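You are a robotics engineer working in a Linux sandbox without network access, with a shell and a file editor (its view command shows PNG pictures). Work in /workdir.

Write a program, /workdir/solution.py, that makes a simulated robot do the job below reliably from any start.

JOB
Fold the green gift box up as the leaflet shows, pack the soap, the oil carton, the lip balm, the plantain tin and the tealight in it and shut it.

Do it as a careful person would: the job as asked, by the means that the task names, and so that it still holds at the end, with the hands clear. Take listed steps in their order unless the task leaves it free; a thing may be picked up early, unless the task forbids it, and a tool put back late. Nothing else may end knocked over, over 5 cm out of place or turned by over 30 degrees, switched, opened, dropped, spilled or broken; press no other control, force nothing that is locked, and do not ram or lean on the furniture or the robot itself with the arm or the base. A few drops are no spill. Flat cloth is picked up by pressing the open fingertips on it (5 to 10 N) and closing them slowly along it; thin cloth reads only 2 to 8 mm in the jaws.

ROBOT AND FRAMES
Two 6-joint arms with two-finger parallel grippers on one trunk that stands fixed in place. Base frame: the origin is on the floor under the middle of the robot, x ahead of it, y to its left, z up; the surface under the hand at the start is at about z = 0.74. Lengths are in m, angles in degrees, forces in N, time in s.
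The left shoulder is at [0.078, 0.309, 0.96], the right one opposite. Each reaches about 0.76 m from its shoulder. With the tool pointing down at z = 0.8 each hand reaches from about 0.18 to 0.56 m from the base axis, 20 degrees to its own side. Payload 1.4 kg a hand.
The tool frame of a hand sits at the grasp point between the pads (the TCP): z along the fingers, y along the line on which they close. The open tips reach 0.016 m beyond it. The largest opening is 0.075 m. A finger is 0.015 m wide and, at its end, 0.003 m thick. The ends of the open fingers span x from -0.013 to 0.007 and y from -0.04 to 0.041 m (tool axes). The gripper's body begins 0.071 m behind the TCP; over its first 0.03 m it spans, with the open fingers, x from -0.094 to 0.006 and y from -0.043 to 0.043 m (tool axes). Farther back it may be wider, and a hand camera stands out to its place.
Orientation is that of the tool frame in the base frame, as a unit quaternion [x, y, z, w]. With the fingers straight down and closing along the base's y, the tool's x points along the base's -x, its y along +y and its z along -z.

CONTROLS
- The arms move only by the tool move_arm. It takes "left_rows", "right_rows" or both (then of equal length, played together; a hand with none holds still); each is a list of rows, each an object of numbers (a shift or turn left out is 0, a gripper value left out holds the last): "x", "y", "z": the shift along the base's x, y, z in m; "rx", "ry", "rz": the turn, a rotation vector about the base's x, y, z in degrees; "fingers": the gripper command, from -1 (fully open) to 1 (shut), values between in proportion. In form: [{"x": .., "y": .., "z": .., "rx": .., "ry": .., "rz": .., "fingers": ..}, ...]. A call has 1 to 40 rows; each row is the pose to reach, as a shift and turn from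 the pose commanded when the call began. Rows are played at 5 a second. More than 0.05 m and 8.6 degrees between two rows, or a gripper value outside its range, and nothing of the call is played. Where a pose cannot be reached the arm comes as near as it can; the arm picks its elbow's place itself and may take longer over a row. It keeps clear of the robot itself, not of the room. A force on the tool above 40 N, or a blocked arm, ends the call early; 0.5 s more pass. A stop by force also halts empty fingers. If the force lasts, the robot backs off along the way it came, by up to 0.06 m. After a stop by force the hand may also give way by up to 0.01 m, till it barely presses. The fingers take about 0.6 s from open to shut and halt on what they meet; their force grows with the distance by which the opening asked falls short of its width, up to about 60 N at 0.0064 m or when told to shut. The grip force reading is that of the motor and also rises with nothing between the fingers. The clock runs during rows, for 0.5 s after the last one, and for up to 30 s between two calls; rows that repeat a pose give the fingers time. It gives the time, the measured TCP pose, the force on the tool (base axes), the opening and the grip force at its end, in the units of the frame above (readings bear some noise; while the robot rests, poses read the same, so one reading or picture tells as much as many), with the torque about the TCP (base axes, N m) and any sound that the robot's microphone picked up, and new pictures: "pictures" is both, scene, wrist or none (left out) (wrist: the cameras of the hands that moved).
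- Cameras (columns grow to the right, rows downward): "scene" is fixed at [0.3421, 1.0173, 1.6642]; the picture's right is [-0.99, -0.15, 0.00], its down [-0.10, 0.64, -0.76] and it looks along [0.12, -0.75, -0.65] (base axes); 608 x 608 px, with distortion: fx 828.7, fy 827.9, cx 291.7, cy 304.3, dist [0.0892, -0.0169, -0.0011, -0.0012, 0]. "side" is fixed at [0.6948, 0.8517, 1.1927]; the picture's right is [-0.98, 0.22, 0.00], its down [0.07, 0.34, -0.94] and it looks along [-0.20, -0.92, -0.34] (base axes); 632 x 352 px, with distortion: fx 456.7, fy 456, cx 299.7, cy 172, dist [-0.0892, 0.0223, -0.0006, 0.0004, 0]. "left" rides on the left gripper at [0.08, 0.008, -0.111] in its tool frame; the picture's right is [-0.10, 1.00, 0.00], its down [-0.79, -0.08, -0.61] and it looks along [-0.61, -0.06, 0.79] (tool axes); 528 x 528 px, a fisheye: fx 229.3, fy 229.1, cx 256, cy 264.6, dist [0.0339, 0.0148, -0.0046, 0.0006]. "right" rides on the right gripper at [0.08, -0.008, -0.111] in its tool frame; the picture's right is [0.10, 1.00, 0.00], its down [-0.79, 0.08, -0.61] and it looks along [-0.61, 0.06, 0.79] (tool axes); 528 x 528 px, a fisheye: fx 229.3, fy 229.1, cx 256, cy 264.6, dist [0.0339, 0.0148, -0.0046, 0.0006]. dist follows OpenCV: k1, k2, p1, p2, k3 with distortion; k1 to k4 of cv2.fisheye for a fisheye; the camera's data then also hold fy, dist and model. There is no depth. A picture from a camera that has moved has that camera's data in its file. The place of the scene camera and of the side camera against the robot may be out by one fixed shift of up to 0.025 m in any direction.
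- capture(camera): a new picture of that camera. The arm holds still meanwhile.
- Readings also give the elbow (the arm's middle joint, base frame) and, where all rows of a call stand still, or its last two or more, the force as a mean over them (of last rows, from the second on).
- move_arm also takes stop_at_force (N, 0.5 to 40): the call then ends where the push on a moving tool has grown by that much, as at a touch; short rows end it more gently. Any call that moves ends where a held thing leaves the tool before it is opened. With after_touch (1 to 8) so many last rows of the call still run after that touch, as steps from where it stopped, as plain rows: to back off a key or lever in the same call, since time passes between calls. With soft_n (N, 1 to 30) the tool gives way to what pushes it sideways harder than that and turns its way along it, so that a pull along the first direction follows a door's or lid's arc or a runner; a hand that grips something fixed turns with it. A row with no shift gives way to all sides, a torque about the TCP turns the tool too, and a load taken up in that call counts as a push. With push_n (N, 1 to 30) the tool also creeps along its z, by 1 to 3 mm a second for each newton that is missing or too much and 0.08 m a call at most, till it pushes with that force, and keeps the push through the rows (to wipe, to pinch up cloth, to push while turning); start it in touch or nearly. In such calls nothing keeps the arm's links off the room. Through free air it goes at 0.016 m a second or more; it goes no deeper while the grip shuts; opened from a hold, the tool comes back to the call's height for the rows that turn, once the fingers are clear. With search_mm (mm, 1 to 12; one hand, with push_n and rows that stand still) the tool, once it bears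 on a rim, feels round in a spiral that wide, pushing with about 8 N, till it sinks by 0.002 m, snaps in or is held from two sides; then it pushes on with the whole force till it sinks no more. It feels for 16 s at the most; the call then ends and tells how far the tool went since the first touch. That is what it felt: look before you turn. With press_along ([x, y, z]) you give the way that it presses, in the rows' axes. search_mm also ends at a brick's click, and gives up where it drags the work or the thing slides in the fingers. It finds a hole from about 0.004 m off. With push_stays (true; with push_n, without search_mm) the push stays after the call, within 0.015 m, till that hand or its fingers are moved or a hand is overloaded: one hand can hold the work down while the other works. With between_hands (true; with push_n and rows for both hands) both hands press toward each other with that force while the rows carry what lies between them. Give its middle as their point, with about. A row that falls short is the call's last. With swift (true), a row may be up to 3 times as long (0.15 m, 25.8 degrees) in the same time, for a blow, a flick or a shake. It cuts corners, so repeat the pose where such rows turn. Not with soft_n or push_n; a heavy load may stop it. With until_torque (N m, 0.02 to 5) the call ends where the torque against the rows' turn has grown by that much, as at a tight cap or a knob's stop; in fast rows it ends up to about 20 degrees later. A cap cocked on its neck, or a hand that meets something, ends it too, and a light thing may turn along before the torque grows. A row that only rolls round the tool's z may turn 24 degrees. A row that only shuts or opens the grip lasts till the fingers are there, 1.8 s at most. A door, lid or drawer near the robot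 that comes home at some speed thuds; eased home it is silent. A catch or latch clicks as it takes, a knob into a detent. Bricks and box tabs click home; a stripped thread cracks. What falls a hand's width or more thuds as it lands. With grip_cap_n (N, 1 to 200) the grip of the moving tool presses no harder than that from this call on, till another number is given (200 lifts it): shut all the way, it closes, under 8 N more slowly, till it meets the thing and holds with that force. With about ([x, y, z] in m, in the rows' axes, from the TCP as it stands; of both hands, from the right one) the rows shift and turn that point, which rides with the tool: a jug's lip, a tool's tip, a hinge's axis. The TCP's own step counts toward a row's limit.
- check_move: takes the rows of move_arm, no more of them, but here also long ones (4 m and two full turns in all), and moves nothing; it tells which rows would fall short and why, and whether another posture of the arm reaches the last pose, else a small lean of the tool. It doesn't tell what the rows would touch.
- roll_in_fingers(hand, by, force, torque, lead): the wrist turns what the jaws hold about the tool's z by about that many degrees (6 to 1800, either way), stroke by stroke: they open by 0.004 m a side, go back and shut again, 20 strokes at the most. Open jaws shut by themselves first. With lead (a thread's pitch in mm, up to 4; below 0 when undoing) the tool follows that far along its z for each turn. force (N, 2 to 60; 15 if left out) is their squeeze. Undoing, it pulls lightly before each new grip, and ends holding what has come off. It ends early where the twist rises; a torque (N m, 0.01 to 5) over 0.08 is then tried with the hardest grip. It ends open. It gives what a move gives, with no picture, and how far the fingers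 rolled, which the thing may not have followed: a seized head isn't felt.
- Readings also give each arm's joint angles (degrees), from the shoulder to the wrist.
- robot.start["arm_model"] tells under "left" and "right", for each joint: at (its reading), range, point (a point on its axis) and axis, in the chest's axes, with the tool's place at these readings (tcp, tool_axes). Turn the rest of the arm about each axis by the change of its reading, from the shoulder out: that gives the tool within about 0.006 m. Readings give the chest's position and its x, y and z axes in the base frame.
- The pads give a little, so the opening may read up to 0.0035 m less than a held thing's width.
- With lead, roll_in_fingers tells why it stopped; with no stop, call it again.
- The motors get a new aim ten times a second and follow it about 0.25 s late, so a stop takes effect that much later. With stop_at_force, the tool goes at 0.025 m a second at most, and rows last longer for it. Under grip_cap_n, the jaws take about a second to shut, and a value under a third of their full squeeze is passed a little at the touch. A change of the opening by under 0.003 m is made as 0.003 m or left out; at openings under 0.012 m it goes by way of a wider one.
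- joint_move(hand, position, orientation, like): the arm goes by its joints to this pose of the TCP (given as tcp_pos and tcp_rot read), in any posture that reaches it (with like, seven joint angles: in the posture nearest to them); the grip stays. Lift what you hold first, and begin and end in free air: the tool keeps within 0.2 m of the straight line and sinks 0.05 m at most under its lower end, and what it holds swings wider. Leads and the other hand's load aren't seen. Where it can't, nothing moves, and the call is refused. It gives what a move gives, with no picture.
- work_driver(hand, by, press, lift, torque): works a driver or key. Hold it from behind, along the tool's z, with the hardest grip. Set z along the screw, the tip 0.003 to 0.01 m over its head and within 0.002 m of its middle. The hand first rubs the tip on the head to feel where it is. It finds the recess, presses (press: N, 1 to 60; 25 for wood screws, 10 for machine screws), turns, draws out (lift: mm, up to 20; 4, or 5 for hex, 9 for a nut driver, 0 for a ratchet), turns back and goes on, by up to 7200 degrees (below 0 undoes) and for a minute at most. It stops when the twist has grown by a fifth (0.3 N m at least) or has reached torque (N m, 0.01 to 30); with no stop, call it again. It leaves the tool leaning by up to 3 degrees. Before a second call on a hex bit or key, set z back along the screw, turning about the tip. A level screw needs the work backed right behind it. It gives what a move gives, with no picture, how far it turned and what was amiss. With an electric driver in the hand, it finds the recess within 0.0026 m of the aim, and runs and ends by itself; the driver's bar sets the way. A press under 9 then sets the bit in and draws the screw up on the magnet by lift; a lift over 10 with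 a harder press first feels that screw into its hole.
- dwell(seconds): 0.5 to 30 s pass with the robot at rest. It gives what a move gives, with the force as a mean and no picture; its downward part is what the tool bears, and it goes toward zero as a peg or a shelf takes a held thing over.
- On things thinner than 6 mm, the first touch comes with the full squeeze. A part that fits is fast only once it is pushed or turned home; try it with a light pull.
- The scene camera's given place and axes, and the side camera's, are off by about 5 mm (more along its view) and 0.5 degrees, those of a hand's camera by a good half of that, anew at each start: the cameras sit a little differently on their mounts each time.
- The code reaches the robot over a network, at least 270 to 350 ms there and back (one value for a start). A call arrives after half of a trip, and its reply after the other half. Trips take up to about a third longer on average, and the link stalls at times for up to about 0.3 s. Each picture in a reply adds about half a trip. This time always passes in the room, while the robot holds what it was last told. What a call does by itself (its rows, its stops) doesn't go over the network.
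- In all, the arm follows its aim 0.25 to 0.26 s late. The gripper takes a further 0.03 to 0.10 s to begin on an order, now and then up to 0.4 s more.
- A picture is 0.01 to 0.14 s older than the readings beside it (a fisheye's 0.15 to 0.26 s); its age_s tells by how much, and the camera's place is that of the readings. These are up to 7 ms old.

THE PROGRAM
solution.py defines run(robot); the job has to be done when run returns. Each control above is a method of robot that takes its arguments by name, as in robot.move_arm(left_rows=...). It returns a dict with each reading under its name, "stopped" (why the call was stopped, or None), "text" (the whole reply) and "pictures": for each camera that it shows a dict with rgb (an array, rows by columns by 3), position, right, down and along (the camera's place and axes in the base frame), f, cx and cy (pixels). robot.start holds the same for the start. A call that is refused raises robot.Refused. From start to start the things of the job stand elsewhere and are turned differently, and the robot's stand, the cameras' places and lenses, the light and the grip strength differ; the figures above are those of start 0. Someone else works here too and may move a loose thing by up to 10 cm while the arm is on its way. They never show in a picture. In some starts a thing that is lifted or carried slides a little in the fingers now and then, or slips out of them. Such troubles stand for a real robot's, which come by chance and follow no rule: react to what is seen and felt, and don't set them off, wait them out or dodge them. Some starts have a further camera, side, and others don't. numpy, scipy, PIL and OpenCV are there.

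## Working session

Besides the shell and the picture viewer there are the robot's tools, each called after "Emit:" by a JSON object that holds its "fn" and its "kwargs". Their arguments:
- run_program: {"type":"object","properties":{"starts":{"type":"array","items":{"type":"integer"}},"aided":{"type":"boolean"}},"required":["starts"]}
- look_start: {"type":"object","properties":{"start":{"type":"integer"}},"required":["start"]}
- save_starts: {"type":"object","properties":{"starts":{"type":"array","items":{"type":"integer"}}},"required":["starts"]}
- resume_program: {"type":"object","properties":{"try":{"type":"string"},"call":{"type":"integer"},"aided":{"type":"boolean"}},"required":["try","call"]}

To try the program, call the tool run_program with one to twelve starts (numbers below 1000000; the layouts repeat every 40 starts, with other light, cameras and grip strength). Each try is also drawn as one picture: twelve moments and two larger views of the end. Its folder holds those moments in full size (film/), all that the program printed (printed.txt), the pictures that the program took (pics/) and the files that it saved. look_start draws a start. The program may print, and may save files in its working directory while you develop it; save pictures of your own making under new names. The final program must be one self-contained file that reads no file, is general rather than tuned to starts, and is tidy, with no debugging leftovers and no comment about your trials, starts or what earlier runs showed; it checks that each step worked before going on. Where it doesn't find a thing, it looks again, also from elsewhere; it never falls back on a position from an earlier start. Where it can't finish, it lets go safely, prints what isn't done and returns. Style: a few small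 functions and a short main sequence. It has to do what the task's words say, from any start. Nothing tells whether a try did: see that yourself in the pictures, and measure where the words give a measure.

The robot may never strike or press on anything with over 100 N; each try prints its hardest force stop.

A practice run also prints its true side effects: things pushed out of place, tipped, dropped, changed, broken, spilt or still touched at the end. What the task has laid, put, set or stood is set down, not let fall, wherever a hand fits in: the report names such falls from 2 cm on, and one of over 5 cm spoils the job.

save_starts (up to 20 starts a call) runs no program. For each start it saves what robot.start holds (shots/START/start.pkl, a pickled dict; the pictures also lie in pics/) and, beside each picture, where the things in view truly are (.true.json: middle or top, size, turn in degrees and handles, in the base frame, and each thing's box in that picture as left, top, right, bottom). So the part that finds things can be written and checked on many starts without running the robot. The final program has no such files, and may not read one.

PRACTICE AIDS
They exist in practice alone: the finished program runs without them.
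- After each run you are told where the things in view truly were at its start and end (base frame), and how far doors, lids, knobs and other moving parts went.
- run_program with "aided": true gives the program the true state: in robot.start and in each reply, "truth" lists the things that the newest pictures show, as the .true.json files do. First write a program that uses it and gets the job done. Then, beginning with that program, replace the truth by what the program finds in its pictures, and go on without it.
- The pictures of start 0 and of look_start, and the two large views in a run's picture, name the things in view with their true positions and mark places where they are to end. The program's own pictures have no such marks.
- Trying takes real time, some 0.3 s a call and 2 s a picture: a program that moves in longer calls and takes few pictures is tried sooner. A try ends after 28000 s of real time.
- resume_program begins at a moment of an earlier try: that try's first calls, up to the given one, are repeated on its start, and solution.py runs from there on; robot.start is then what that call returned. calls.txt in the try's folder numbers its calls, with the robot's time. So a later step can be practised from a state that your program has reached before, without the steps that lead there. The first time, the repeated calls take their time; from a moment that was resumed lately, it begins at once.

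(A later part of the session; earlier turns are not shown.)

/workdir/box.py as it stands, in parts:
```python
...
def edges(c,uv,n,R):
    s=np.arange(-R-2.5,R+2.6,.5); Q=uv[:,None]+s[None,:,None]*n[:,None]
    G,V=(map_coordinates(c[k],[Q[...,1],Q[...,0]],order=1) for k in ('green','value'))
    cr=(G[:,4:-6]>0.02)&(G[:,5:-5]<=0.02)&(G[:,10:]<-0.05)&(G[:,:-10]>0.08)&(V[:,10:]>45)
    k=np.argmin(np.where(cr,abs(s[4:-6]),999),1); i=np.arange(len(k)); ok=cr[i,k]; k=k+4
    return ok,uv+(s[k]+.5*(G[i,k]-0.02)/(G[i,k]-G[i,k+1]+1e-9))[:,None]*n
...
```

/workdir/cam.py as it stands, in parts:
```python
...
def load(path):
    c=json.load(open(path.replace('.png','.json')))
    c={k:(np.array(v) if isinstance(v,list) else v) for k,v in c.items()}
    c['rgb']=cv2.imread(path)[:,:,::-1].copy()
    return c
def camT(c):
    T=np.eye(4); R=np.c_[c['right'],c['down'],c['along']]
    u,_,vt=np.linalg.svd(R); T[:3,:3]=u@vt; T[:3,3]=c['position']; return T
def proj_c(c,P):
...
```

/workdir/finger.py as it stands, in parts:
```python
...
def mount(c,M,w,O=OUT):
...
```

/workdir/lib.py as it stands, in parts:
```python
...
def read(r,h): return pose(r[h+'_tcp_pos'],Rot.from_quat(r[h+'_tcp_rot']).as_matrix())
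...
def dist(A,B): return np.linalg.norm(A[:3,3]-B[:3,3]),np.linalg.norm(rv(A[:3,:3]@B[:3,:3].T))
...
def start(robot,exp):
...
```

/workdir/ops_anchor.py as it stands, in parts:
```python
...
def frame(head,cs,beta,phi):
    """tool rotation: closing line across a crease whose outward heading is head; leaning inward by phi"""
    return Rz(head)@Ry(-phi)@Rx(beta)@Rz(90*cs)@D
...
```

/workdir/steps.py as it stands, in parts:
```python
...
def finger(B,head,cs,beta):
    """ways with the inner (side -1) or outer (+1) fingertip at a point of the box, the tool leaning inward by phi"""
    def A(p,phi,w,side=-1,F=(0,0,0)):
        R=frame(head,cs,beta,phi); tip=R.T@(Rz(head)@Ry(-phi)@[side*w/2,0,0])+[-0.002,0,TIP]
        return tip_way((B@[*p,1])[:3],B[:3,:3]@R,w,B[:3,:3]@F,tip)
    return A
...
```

View /workdir/start0/pics/000_scene.png

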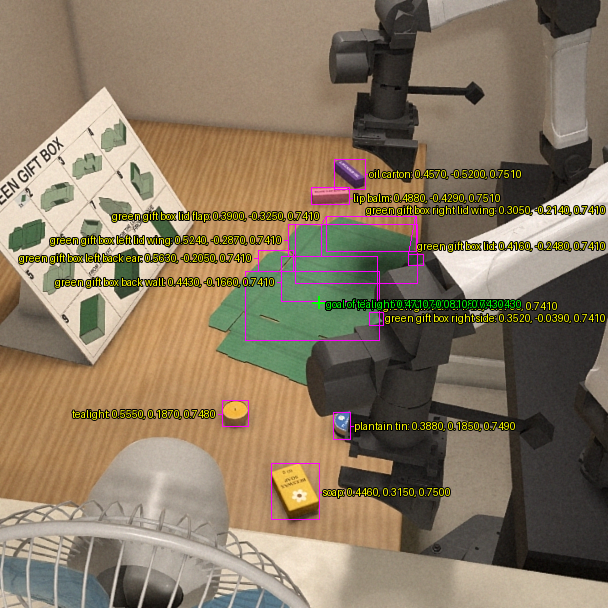

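```bash
cd /workdir && sed -n 206,212p steps.py; grep -h "^look" runs/0[3-6]*/log.txt | python3 -c "
import sys,re,numpy as np
A={'left':[],'right':[]}
for l in sys.stdin:
    m=re.match(r'look (\w+) \[(.*)\] (\d+) (\d+)',l); A[m.group(1)].append([*map(float,m.group(2).split()),int(m.group(3)),int(m.group(4))])
for h,a in A.items():
    a=np.array(a); print(h,len(a),a.mean(0).round(1),a.std(0).round(1),np.median(abs(np.diff(a,axis=0)),0).round(2),np.percentile(abs(np.diff(a,axis=0)),85,axis=0).round(2))
"; ls runs | tail -42 | tr '\n' ' '; python3 -c "
import pickle;s=pickle.load(open('shots/3/start.pkl','rb'));print([k for k in s],{k:list(v) for k,v in s['pictures'].items()}['scene'],s['pictures']['scene'].get('model'))"; cat /tmp/lay.py; nproc
```

```text
def ear_plan(B,ang,name):
    s=1 if name[0]=='f' else -1; works=[]
    for h,cs,tau,e0 in itertools.product(HANDS,(1,-1),range(-20,21,10),(0,10,20,30)):
        W=ear_ways(B,name,cs,tau,e0); works.append((h,[W[0][0],W[0][1],*W[1][1::3],W[2][-1]],abs(tau)*.2+e0*.3,(cs,tau,e0)))
    return pair(B,works,[(u,v) for u in (-.05,0,.05) for v in ((-.14,-.18) if s>0 else (.105,.14) if ang['front']<20 else (.03,))],standing(B,ang))
def ear(b,name):
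    _,h,label,spot,m=ear_plan(b.B,b.ang,name); say('plan',name,h,label,spot[0],m); o=OTHER[h]
left 91 [-3.000e-01 -8.000e-01  1.600e+00 -1.100e+00 -1.000e-01  2.000e-01
  1.588e+02  3.097e+02] [ 0.5  0.8  1.   1.1  0.9  1.4 36.1 79. ] [ 0.2   0.25  0.2   0.2   0.3   0.4  26.   33.5 ] [ 0.6   0.9   0.66  0.8   0.86  1.1  60.3  93.55]
right 238 [ 3.000e-01 -2.000e-01  1.000e-01  0.000e+00  1.100e+00  1.000e-01
  1.642e+02  2.806e+02] [ 0.6  0.9  1.5  1.8  1.3  2.7 40.7 68.5] [ 0.2  0.2  0.3  0.3  0.2  0.4 17.  13. ] [ 0.66  0.7   0.7   0.7   0.5   0.8  50.   77.2 ]
034_start24 034_start64 035_start17 035_start24 035_start28 035_start30 035_start34 035_start36 036_start28 036_start34 037_start34 038_start34 039_start34 040_start34 041_start34 042_start34 043_start34 044_start34 045_start34 046_start34 047_start34 048_start34 049_start34 050_start34 051_start34 052_start34 053_start34 054_start34 055_start34 056_start34 057_start34 058_start34 059_start34 060_start34 061_start34 062_start34 063_start34 064_start34 065_start34 066_start34 067_start34 068_start34 ['stopped', 'text', 'time', 'left_tcp_pos', 'left_tcp_rot', 'left_ft_force', 'left_moment', 'left_width', 'left_gripper_force', 'left_joint angles', 'left_elbow', 'right_tcp_pos', 'right_tcp_rot', 'right_ft_force', 'right_moment', 'right_width', 'right_gripper_force', 'right_joint angles', 'right_elbow', 'chest position', 'chest axes', 'pictures', 'arm_model'] ['position', 'right', 'down', 'along', 'f', 'cx', 'cy', 'fy', 'dist', 'model', 'age_s', 'rgb'] radial
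import sys; sys.path.insert(0,'/workdir')
import json
from kin import *
L=[]
for s in range(40):
    T={}
    for c in ('scene','left','right','side'):
        try:
            for t in json.load(open(f'/workdir/shots/{s}/pics/000_{c}.true.json'))['things']: T[t['name']]=t
        except FileNotFoundError: pass
    L.append(T)
def gp(w): return np.array([[x,g*(w*500+t),z] for g in (1,-1) for x,t,z in ((6,26,-55),(-88,26,-55))]+[[x,y,-71] for x in (-94,6) for y in (-43,43)]+[[95,0,-100]])/1e3
def score(h,B,mid,head,cs,beta,Lp,lean=34):
    m=99; out=Rz(head)@[1,0,0]
    for phi,w,r in ((-3,Lp+.01,0),(lean,Lp,0),(0,0,Lp-.018),(40,0,Lp-.018)):
        R=Rz(head)@Ry(-phi)@Rx(beta)@Rz(90*cs)@D; n=Rz(head)@Ry(-phi)
        T=B@pose(np.array([*mid,0.003])+n@[w/2,0,r]-R@[0,0,0.016],R)
        P=gp(w)@T[:3,:3].T+T[:3,3]
        m=min(m,ik(h,T)[1],(P[:,2].min()-0.745)*1e3,((P[:,0]-0.17)*1e3)[P[:,2]>0.82].min(initial=99))
    return m
def best(B,mid,head,Lp,span=0.04):
    t=Rz(head)@[0,1,0]
    return max((round(score(h,B,np.array(mid)+t[:2]*o,head,cs,b,Lp)),-abs(b),h[0],cs,b,o) for h in ('left','right') for cs in (1,-1) for b in range(-40,41,10) for o in (-span,0,span))
if __name__=='__main__':
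  for s,T in enumerate(L):
    b=T['green gift box']; B=pose([*b['centre'][:2],.74],Rz(b['yaw']-180))
    f=lambda r:'%4d %s%+d b%3d'%(r[0],r[2],r[3],r[4])
    print('%2d'%s,b['centre'][:2],round((b['yaw'])%360-180),'near',f(best(B,(-.1015,0),180,.0476)),'far',f(best(B,(.1015,0),0,.0476)),'flap',f(best(B,(0,-.2386),-90,.0374,.06)),'nw',f(best(B,(-.097,-.19),180,.04,.01)),'fw',f(best(B,(.097,-.19),0,.04,.01)))
2
```

```bash
mkdir -p /workdir/src /workdir/old && cd /workdir && cat > src/1_base.py <<'EOF'
"""Folds the green gift box, packs five things in it and shuts it.

Lengths are in mm, angles in degrees, forces in N. The box's frame has its origin under the middle
of its floor, u along the front wall and v toward it. A panel's angle is 0 where it lies flat.
"""
import re
from collections import namedtuple
from itertools import product

import cv2
import numpy as np
from scipy.ndimage import map_coordinates
from scipy.spatial.transform import Rotation

TABLE = 740.0


class Failed(Exception):
    """A step could not be done."""


class Blocked(Failed):
    """A move ended early."""


# ---------------------------------------------------------------- geometry

def sin(a):
    return np.sin(np.radians(a))


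def cos(a):
    return np.cos(np.radians(a))


def atan(y, x):
    return np.degrees(np.arctan2(y, x))


def rx(a):
    c, s = cos(a), sin(a)
    return np.array([[1, 0, 0], [0, c, -s], [0, s, c]])


def ry(a):
    c, s = cos(a), sin(a)
    return np.array([[c, 0, s], [0, 1, 0], [-s, 0, c]])


def rz(a):
    c, s = cos(a), sin(a)
    return np.array([[c, -s, 0], [s, c, 0], [0, 0, 1]])


def pose(position, turn=np.eye(3)):
    T = np.eye(4)
    T[:3, :3], T[:3, 3] = turn, position
    return T


def nudge(six):
    """The pose of a shift and a rotation vector."""
    return pose(six[:3], Rotation.from_rotvec(six[3:], degrees=True).as_matrix())


def between(A, B):
    """The shift and the rotation vector that lead from pose A to pose B."""
    turn = Rotation.from_matrix(B[:3, :3] @ A[:3, :3].T)
    return np.r_[B[:3, 3] - A[:3, 3], turn.as_rotvec(degrees=True)]


def line(A, B, step, turn, least=1):
    """Evenly spaced poses after A up to B."""
    d = between(A, B)
    n = int(max(np.linalg.norm(d[:3]) / step, np.linalg.norm(d[3:]) / turn, least - 1)) + 1
    parts = [nudge(d * k / n) for k in range(1, n + 1)]
    return [pose(A[:3, 3] + P[:3, 3], P[:3, :3] @ A[:3, :3]) for P in parts]


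def carry(T, points):
    return np.asarray(points) @ T[:3, :3].T + T[:3, 3]


def on_table(x, y, yaw):
    return pose([x, y, TABLE], rz(yaw))


# ---------------------------------------------------------------- the arms' geometry

LEFT, RIGHT = -1, 1
NAME = {LEFT: "left", RIGHT: "right"}
DOWN = np.diag([-1.0, 1, -1])
LOWEST = np.array([-148, -88, 2, -88, 2, -118.0])
HIGHEST = np.array([173, 118, 175, 88, 178, 118.0])
WRIST_TO_TCP = np.array([44, 0, 166.3])
TIP = np.array([-2, 0, 16.0])


def shoulder(hand):
    return np.array([60, -300 * hand, 960.0])


def links(hand, q):
    """The frames of an arm's links; the last is the tool's."""
    base = rz(hand * q[0])
    upper = pose(shoulder(hand) + base @ [20, 0, 0], base @ ry(q[1]))
    lower = upper @ pose([0, 0, 264], ry(q[2] - 90))
    pitch = lower @ pose([245, 0, 60], ry(q[3] - 90))
    wrist = pitch @ pose([0, 0, -74], rx(hand * (90 - q[4])))
    tool = wrist @ pose([0, 0, 0], rz(-hand * q[5]) @ DOWN) @ pose(WRIST_TO_TCP)
    return pose(shoulder(hand), base), upper, lower, pitch, wrist, tool


def tool_at(hand, q):
    return links(hand, q)[-1]


def joints_for(hand, T):
    """The joint angles for a tool pose, and how far they are from the arm's limits."""
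    w = carry(T, -WRIST_TO_TCP) - shoulder(hand)
    heading = atan(w[1], w[0])
    M = rz(-heading) @ T[:3, :3] @ DOWN
    pitch, swing = atan(M[0, 2], M[2, 2]), atan(-M[1, 2], np.hypot(M[0, 2], M[2, 2]))
    r, z = np.hypot(w[0], w[1]) - 20 + 74 * sin(pitch), w[2] + 74 * cos(pitch)
    a, b, span = 264, np.hypot(245, 60), np.hypot(r, z)
    bend = np.degrees(np.arccos(np.clip((span ** 2 - a * a - b * b) / (2 * a * b), -1, 1)))
    lift, elbow = atan(r, z) - atan(b * sin(bend), a + b * cos(bend)), bend + atan(60, 245)
    q = np.array([hand * heading, lift, elbow, pitch + 180 - lift - elbow, 90 - hand * swing,
                  -hand * atan(M[1, 0], M[1, 1])])
    return q, min((q - LOWEST).min(), (HIGHEST - q).min(), a + b - span)


def torques(hand, q, load):
    """The joint torques that put a force and a moment on the tool."""
    F = links(hand, q)
    axes = hand * F[0][:3, 2], F[1][:3, 1], F[2][:3, 1], F[3][:3, 1], -hand * F[4][:3, 0], -hand * F[4][:3, 2]
    levers = F[5][:3, 3] - np.array([F[k][:3, 3] for k in (0, 1, 2, 3, 4, 4)])
    return np.c_[np.cross(axes, levers), axes] @ load


# ---------------------------------------------------------------- the blank

CARD = 2.8
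Panel = namedtuple("Panel", "parent hinge out outline")


def lay_out():
    """The flat blank: each panel's parent, a point on its crease, its way from there, its outline."""
    def across(parent, v, out, half):
        return Panel(parent, (0, v), out, np.array(half + [(-a, b) for a, b in half[::-1]]))

    panels = {
        "floor": across(None, 0, 90, [(101.5, 66.5), (101.5, -66.5)]),
        "front": across("floor", 66.5, 90, [(100.3, 115.5), (100.3, 66.5)]),
        "top": across("front", 115.5, 90, [(97.5, 122.4), (97.5, 115.5)]),
        "inner": across("top", 122.4, 90, [(37, 169.5), (38, 172.5), (71, 172.5), (72, 169.5),
                                           (94.6, 169.5), (97.5, 122.4)]),
        "back": across("floor", -66.5, -90, [(100.3, -66.5), (100.3, -115.7)]),
        "lid": across("back", -115.7, -90, [(97, -115.7), (97, -238.6)]),
        "flap": across("lid", -238.6, -90, [(90.5, -238.6), (79.8, -276)]),
    }
    for g, end in ((-1, "near"), (1, "far")):
        for name, parent, hinge, out, outline in (
            ("side", "floor", (101.5, 0), 90 - 90 * g,
             [(101.5, 63.2), (149.1, 63.2), (149.1, -63.2), (101.5, -63.2)]),
            ("front ear", end + " side", (101.5, 63.2), 90,
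             [(103, 123.3), (137.7, 123.3), (147.3, 103), (147.4, 63.2), (103, 63.2)]),
            ("back ear", end + " side", (101.5, -63.2), -90,
             [(103, -63.2), (147.4, -63.2), (147.3, -97), (138, -117.1), (103, -117.1)]),
            ("wing", "lid", (97, -190), 90 - 90 * g,
             [(97, -119.8), (110.6, -125.8), (120.8, -136.4), (130.4, -151.7), (136.9, -167),
              (136.9, -213), (97, -229)]),
        ):
            panels[f"{end} {name}"] = Panel(parent, (g * hinge[0], hinge[1]), out,
                                            np.array(outline)[::g] * [g, 1])
    return panels


PANELS = lay_out()
INDEX = {name: k for k, name in enumerate(PANELS)}


def panel_poses(angles):
    """Where the panels are in the box's frame, as moves from their places in the flat blank."""
    poses = [np.eye(4)]
    for name, panel in list(PANELS.items())[1:]:
        turn = rz(panel.out) @ ry(-angles.get(name, 0)) @ rz(-panel.out)
        hinge = np.array([*panel.hinge, CARD / 2])
        poses.append(poses[INDEX[panel.parent]] @ pose(hinge - turn @ hinge, turn))
    return np.array(poses)


def with_children(names):
    found = set(names)
    for name, panel in PANELS.items():
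        if panel.parent in found:
            found.add(name)
    return sorted(INDEX[name] for name in found)


def sides_of(outline):
    """The start, the run and the outward normal of each side of a clockwise outline."""
    runs = np.roll(outline, -1, 0) - outline
    return zip(outline, runs, runs[:, ::-1] * [-1, 1] / np.linalg.norm(runs, axis=1)[:, None])


def edge_points(step=4):
    rows = [(*(start + run * (i + 0.5) / n), 0, *normal, 0, k)
            for k, panel in enumerate(PANELS.values()) for start, run, normal in sides_of(panel.outline)
            for n in [int(np.linalg.norm(run) / step)] if n > 1 for i in range(n)]
    rows = np.array(rows)
    return rows[:, :3], rows[:, 3:6], rows[:, 6].astype(int)


def bounds(outline):
    """The planes round a panel as rows (normal, distance); its two faces come first."""
    hull = cv2.convexHull(np.float32(outline), clockwise=True)[:, 0]
    rim = [(*normal, 0, normal @ start) for start, _, normal in sides_of(hull)]
    return np.array([(0, 0, 1, CARD), (0, 0, -1, 0), *rim])


EDGE, EDGE_NORMAL, EDGE_PANEL = edge_points()
BOUNDS = [bounds(panel.outline) for panel in PANELS.values()]


def place(poses, panels, points):
    """Points of the flat blank, each carried by the pose of its panel."""
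    return np.einsum("nij,nj->ni", poses[panels, :3, :3], points) + poses[panels, :3, 3]


EOF
cat > src/2_vision.py <<'EOF'
# ---------------------------------------------------------------- pictures

class Picture:
    """A camera's picture with its lens. Points and rays are in the camera's frame."""

    def __init__(self, data):
        u, _, vt = np.linalg.svd(np.c_[data["right"], data["down"], data["along"]])
        self.pose = pose(1000 * np.array(data["position"]), u @ vt)
        self.focal, self.centre = np.array([data["f"], data["fy"]]), np.array([data["cx"], data["cy"]])
        self.dist, self.fisheye = np.array(data["dist"]), data["model"] == "fisheye"
        self.rgb = cv2.GaussianBlur(np.float32(data["rgb"]), (0, 0), 0.7)
        red, green, blue = self.rgb.transpose(2, 0, 1)
        self.value = self.rgb.max(2)
        self.green = (green - red) / (green + red + 20)
        self.card = np.float32((self.green > 0.06) & (green > blue)) - ((self.green < -0.05) & (self.value > 45))

    def bent(self, r):
        """How far from the picture's middle the lens puts what an ideal one puts at r."""
        terms = self.dist[:4] if self.fisheye else self.dist[:2]
        return r * (1 + sum(k * r ** (2 * n + 2) for n, k in enumerate(terms)))

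    def project(self, P):
        side = np.hypot(P[..., 0], P[..., 1]) + 1e-9
        r = self.bent(np.arctan2(side, P[..., 2]) if self.fisheye else side / P[..., 2])
        return self.centre + self.focal * P[..., :2] * (r / side)[..., None]

    def rays(self, pixels):
        flat = (pixels - self.centre) / self.focal
        seen = r = np.linalg.norm(flat, axis=-1, keepdims=True) + 1e-9
        for _ in range(12):
            r = r * seen / self.bent(r)
        off = r if self.fisheye else np.arctan(r)
        return np.concatenate([flat / seen * np.sin(off), np.cos(off)], -1)

    def pixels(self, stride):
        rows, columns = self.value.shape
        return np.mgrid[:columns:stride, :rows:stride].reshape(2, -1).T


def sample(layer, pixels):
    return map_coordinates(layer, [pixels[..., 1], pixels[..., 0]], order=1)


def slopes(function, x, scale):
    """A function's value and its derivatives."""
    value = function(x)
    return value, np.array([(function(x + d) - value) / d.sum() for d in np.diag(scale * 1e-3)]).T


def robust_step(miss, J, offset, weight, spread):
    """The step that takes the misses toward zero, heeding the prior and slighting outliers."""
    step = np.zeros(len(offset))
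    for _ in range(5):
        w = 1 / (1 + ((miss + J @ step) / spread) ** 2) / (3 * spread) ** 2
        info = J.T @ (J * w[:, None]) + weight
        step = -np.linalg.solve(info, J.T @ (w * miss) + weight @ offset)
    return step, info


FINGER_OUTLINE = np.array([
    [-36, 0, -30], [-31.1, 0, -22], [-27.3, 0, -16], [-23.6, 0, -10], [-20.3, 0, -5], [-17.1, 0, 0],
    [-12.9, 0, 5], [-7.6, 0, 11], [-5, 0.3, 15.4], [6, 3.6, 8], [6, 5.1, 0], [6, 6.9, -10],
    [6, 8.9, -16], [6, 11.4, -22], [6, 14.8, -30], [6, 18.1, -38]])


def camera_mount(picture, stated, width):
    """The pose of a hand's camera in the tool's frame, from the outline of the fingers it sees."""
    def outline(x):
        view = np.linalg.inv(stated @ nudge(x))
        return np.array([picture.project(carry(view, (FINGER_OUTLINE + [0, width / 2, 0]) * [1, g, 1]))
                         for g in (1, -1)])

    light = np.log(picture.value + 60)
    x, scale = np.zeros(6), np.array([3, 3, 3, 0.3, 0.3, 0.3])
    for reach in (18, 12, 8, 5, 3, 2, 2):
        pixels = outline(x)
        normal = np.gradient(pixels, axis=1)[..., ::-1] * [[[1, -1]], [[-1, 1]]]
        normal = (normal / np.linalg.norm(normal, axis=-1, keepdims=True)).reshape(-1, 2)
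        pixels, s = pixels.reshape(-1, 2), np.arange(-reach, reach + 0.01, 0.1)
        outside, inside, deep = (sample(light, pixels[:, None] + (s + d)[:, None] * normal[:, None])
                                 for d in (1, -1, -2))
        rise = outside - inside - 0.5 * np.maximum(deep - 4.9, 0)
        found, ok = pixels + s[rise.argmax(1), None] * normal, rise.max(1) > 0.15
        miss, J = slopes(lambda x: ((outline(x).reshape(-1, 2) - found) * normal).sum(1)[ok], x, scale)
        x = x + robust_step(miss, J, x, np.diag(9 * scale ** 2.0) ** 0 * np.diag(1 / (3 * scale) ** 2), max(reach / 5, 0.4))[0]
    return stated @ nudge(x)


def render(poses, panels, rays, behind=None):
    """How far each ray goes to the given panels, and whether it ends on a green face there."""
    depth, green = behind or (np.full(len(rays), np.inf), np.zeros(len(rays), bool))
    for k in panels:
        normals = BOUNDS[k][:, :3] @ poses[k, :3, :3].T
        slope = np.float32(normals) @ rays.T + np.float32(1e-9)
        t = np.float32(BOUNDS[k][:, 3] + normals @ poses[k, :3, 3])[:, None] / slope
        entry = np.where(slope < 0, t, 0)
        near = entry.max(0)
        hit = (near > 0) & (near < depth) & (near < np.where(slope > 0, t, np.inf).min(0))
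        depth, green = np.where(hit, near, depth), np.where(hit, entry[:2].max(0) == near, green)
    return depth, green


def green_edges(picture, poses, panels):
    """The edge points at which the picture should turn from green to card edge or table."""
    pick = np.isin(EDGE_PANEL, panels)
    owner, points = EDGE_PANEL[pick], EDGE[pick]
    up, out = poses[owner, :3, 2], np.einsum("nij,nj->ni", poses[owner, :3, :3], EDGE_NORMAL[pick])
    points = points + np.outer((place(poses, owner, points) * up).sum(1) < 0, [0, 0, CARD])
    X = place(poses, owner, points)
    pixels = picture.project(X)
    normal = (picture.project(X + 0.1 * np.cross(up, out)) - pixels)[:, ::-1] * [1, -1]
    normal *= np.sign(((picture.project(X + 0.1 * out) - pixels) * normal).sum(1))[:, None]
    normal /= np.linalg.norm(normal, axis=1)[:, None] + 1e-12
    distance = np.linalg.norm(X, axis=1)
    ok = (pixels > 5).all(1) & (pixels < np.array(picture.value.shape[::-1]) - 5).all(1)
    ok &= X[:, 2] > 0.42 * distance
    for offset, expected in ((-2.5, True), (1, False), (3, False)):
        depth, green = render(poses, range(len(PANELS)), np.float32(picture.rays(pixels + offset * normal)))
        ok &= (green == expected) & (depth > 0.9 * distance)
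    return points[ok], owner[ok], pixels[ok], normal[ok]


def nearest_edges(picture, pixels, normal, reach):
    """Where the green ends along each normal, if it does within reach."""
    s = np.arange(-reach - 2.5, reach + 2.6, 0.5)
    path = pixels[:, None] + s[:, None] * normal[:, None]
    G, card = sample(picture.green, path), sample(picture.card, path)
    ends = (G[:, 4:-6] > 0.02) & (G[:, 5:-5] <= 0.02) & (card[:, :-10] > 0.5) & (card[:, 10:] < -0.5)
    i, k = np.arange(len(pixels)), np.where(ends, abs(s[4:-6]), np.inf).argmin(1)
    inside, outside = G[i, k + 4], G[i, k + 5]
    return ends[i, k], pixels + (s[k + 4] + 0.5 * (inside - 0.02) / (inside - outside + 1e-9))[:, None] * normal


def fit_edges(pictures, model, prior, cov, start, panels, reaches):
    """Fits parameters to the green edges. The model gives the panels' poses in each camera's frame.

    Returns the parameters, their covariance and, for each picture, how many edge points it bears out.
    """
    x, weight = start, np.linalg.inv(cov)
    for reach in reaches:
        found = []
        for picture, poses in zip(pictures, model(x)):
            points, owner, pixels, normal = green_edges(picture, poses, panels)
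            ok, ends = nearest_edges(picture, pixels, normal, reach if picture.fisheye else max(2, reach / 3))
            found.append((picture, points[ok], owner[ok], ends[ok], normal[ok]))

        def misses(x):
            return [((picture.project(place(poses, owner, points)) - ends) * normal).sum(1)
                    for poses, (picture, points, owner, ends, normal) in zip(model(x), found)]

        miss, J = slopes(lambda x: np.concatenate(misses(x)), x, np.sqrt(np.diag(cov)))
        step, info = robust_step(miss, J, x - prior, weight, max(reach / 4, 0.5))
        x = x + step
    return x, np.linalg.inv(info), [int((abs(miss) < 1).sum()) for miss in misses(x)]


def best_angles(pictures, views, angles, choices):
    """Of the choices for some panels' angles, the one whose look the pictures match best."""
    moving = with_children(choices[0])
    still = [k for k in INDEX.values() if k not in moving]
    options = np.array([panel_poses({**angles, **choice}) for choice in choices])
    pick = np.isin(EDGE_PANEL, moving)
    swept = np.concatenate([place(poses, EDGE_PANEL[pick], EDGE[pick]) for poses in options[::3]])
    scores = np.zeros(len(choices))
    for picture, view in zip(pictures, views):
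        seen = picture.project(carry(view, swept)).clip(-500, 1100)
        region = cv2.fillConvexPoly(np.zeros(picture.value.shape, np.uint8), cv2.convexHull(np.int32(seen)), 1)
        pixels = picture.pixels(2)
        pixels = pixels[(region * picture.card)[pixels[:, 1], pixels[:, 0]] != 0]
        rays, card = np.float32(picture.rays(pixels)), picture.card[pixels[:, 1], pixels[:, 0]]
        behind = render(view @ options[0], still, rays)
        scores += [card @ render(view @ poses, moving, rays, behind)[1] for poses in options]
    return choices[scores.argmax()]


def best_place(picture, camera, angles, around, reach, turn):
    """The box's x, y and yaw, near a guess, at which its panels cover the most green."""
    grid = np.mgrid[-150:150:9, -280:175:9].reshape(2, -1).T
    inside = np.array([(grid @ planes[2:, :2].T < planes[2:, 3]).all(1) for planes in BOUNDS])
    owner, k = np.nonzero(inside)
    points = place(panel_poses(angles), owner, np.c_[grid[k], np.full(len(k), CARD / 2)])
    view, best = np.linalg.inv(camera), np.array(around, float)
    card = cv2.GaussianBlur(picture.card, (0, 0), 2)
    while reach > 4:
        options = best + np.mgrid[-1:1:9j, -1:1:9j, -1:1:9j].reshape(3, -1).T * [reach, reach, turn]
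        seen = picture.project(np.array([carry(view @ on_table(*option), points) for option in options]))
        best, reach, turn = options[sample(card, seen).sum(1).argmax()], reach / 3, turn / 3
    return best


EOF
sed -i 's/np.diag(9 \* scale \*\* 2.0) \*\* 0 \* np.diag(1 \/ (3 \* scale) \*\* 2)/np.diag((3 * scale) ** -2)/' src/2_vision.py
cat > build.py <<'EOF'
import glob
open('/workdir/main.py','w').write(''.join(open(f).read() for f in sorted(glob.glob('/workdir/src/*.py'))))
EOF
python3 build.py; cat > /tmp/t1.py <<'EOF'
import sys; sys.path.insert(0,'/workdir')
import main as M, kin, box, finger, cam, lib, pickle, numpy as np
np.set_printoptions(precision=2,suppress=True,linewidth=200)
q=np.array([10,40,80,30,70,20.])
for h,n in M.NAME.items():
    print(abs(M.tool_at(h,q)[:3,3]-kin.fk(n,q)[:3,3]*1e3).max(), M.joints_for(h,M.tool_at(h,q)), M.torques(h,q,np.array([1,2,3,400,500,600.]))-1e3*kin.jac(n,q).T@[1,2,3,.4,.5,.6])
a=M.panel_poses({'near side':50,'near back ear':30,'back':20,'lid':30,'far wing':40}); b=box.panel_poses({'side-':50,'bear-':30,'back':20,'lid':30,'wing+':40})
print(a[M.INDEX['near back ear']][:3,3],b['bear-'][:3,3]*1e3,a[M.INDEX['far wing']][:3,3],b['wing+'][:3,3]*1e3)
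print(M.BOUNDS[0],M.EDGE[0],M.EDGE_NORMAL[0])
for s in range(0,40,8):
    S=pickle.load(open(f'/workdir/shots/{s}/start.pkl','rb'))
    for h,n in M.NAME.items():
        c=S['pictures'][n]; T=lib.read(S,n); m0=finger.mount(c,np.linalg.inv(T)@cam.camT(c),S[n+'_width'])[0]; m0[:3,3]*=1e3; T[:3,3]*=1e3
        p=M.Picture(c); m1=M.camera_mount(p,np.linalg.inv(T)@p.pose,S[n+'_width']*1e3); print(M.between(m0,m1),M.between(np.linalg.inv(T)@p.pose,m1),(M.tool_at(h,np.delete(S[n+'_joint angles'],2))-T)[:3,3])
    c=S['pictures']['scene']; P=np.array([[300,300,1000.],[-300,200,1000]]); print(M.Picture(c).project(P)-cam.proj_c(c,P), c['dist'])
EOF
python3 /tmp/t1.py
```

```text
1.1368683772161603e-13 (array([10., 40., 80., 30., 70., 20.]), np.float64(58.000000000000014)) [-0. -0. -0. -0.  0.  0.]
1.1368683772161603e-13 (array([10., 40., 80., 30., 70., 20.]), np.float64(58.000000000000014)) [ 0. -0. -0.  0.  0.  0.]
[-61.39  -9.17 -97.44] [-61.39  -9.17 -97.44] [  23.59  -86.95 -111.17] [  23.59  -86.95 -111.17]
[[  0.    0.    1.    2.8]
 [  0.    0.   -1.    0. ]
 [  1.    0.    0.  101.5]
 [ -0.   -1.    0.   66.5]
 [ -1.    0.    0.  101.5]
 [ -0.    1.    0.   66.5]] [101.5   64.48   0.  ] [1. 0. 0.]
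[-0. -0.  0.  0.  0. -0.] [ 1.02  0.5  -3.79 -0.06  0.03 -0.04] [-0.15  0.03 -0.35]
[-0.  0.  0. -0.  0.  0.] [-0.3   0.02 -0.07  0.03 -0.1  -0.17] [ 0.12 -0.25  0.43]
[[0.52 0.51]
 [0.2  0.07]] [ 0.09 -0.02 -0.   -0.    0.  ]
[ 0. -0. -0.  0. -0. -0.] [ 0.98  1.97 -1.72 -0.09 -0.01  0.08] [-0.1  -0.17 -0.29]
[-0.03 -0.02 -0.03 -0.02  0.01  0.01] [ 4.78 -2.5  -3.58 -0.25 -0.05  0.12] [0.14 0.02 0.04]
[[0.44 0.42]
 [0.17 0.06]] [ 0.09 -0.02 -0.   -0.    0.  ]
[-0.  0.  0.  0. -0.  0.] [ 3.35  1.75 -2.58 -0.16  0.06  0.02] [-0.4  -0.01  0.24]
[-0. -0.  0.  0.  0. -0.] [ 0.11  0.13 -0.05  0.01 -0.07 -0.04] [ 0.2   0.4  -0.21]
[[0.47 0.46]
 [0.18 0.06]] [ 0.09 -0.02 -0.   -0.    0.  ]
[ 0. -0. -0.  0. -0. -0.] [-3.94 -1.36  4.55 -0.01  0.24  0.1 ] [-0.09 -0.05  0.21]
[ 0.  0. -0.  0. -0. -0.] [-0.02  0.67  0.99 -0.11  0.1   0.02] [-0.07 -0.41 -0.13]
[[0.38 0.37]
 [0.14 0.05]] [ 0.09 -0.02 -0.   -0.    0.  ]
[-0.02 -0.   -0.08 -0.01  0.03  0.01] [-1.16 -0.15  2.94 -0.31  0.09  0.2 ] [-0.48 -0.18 -0.07]
[-0.  0.  0.  0.  0.  0.] [ 3.7  -0.35 -1.14 -0.09  0.29 -0.01] [0.14 0.32 0.2 ]
[[0.41 0.4 ]
 [0.16 0.06]] [ 0.09 -0.02 -0.   -0.    0.  ]
```

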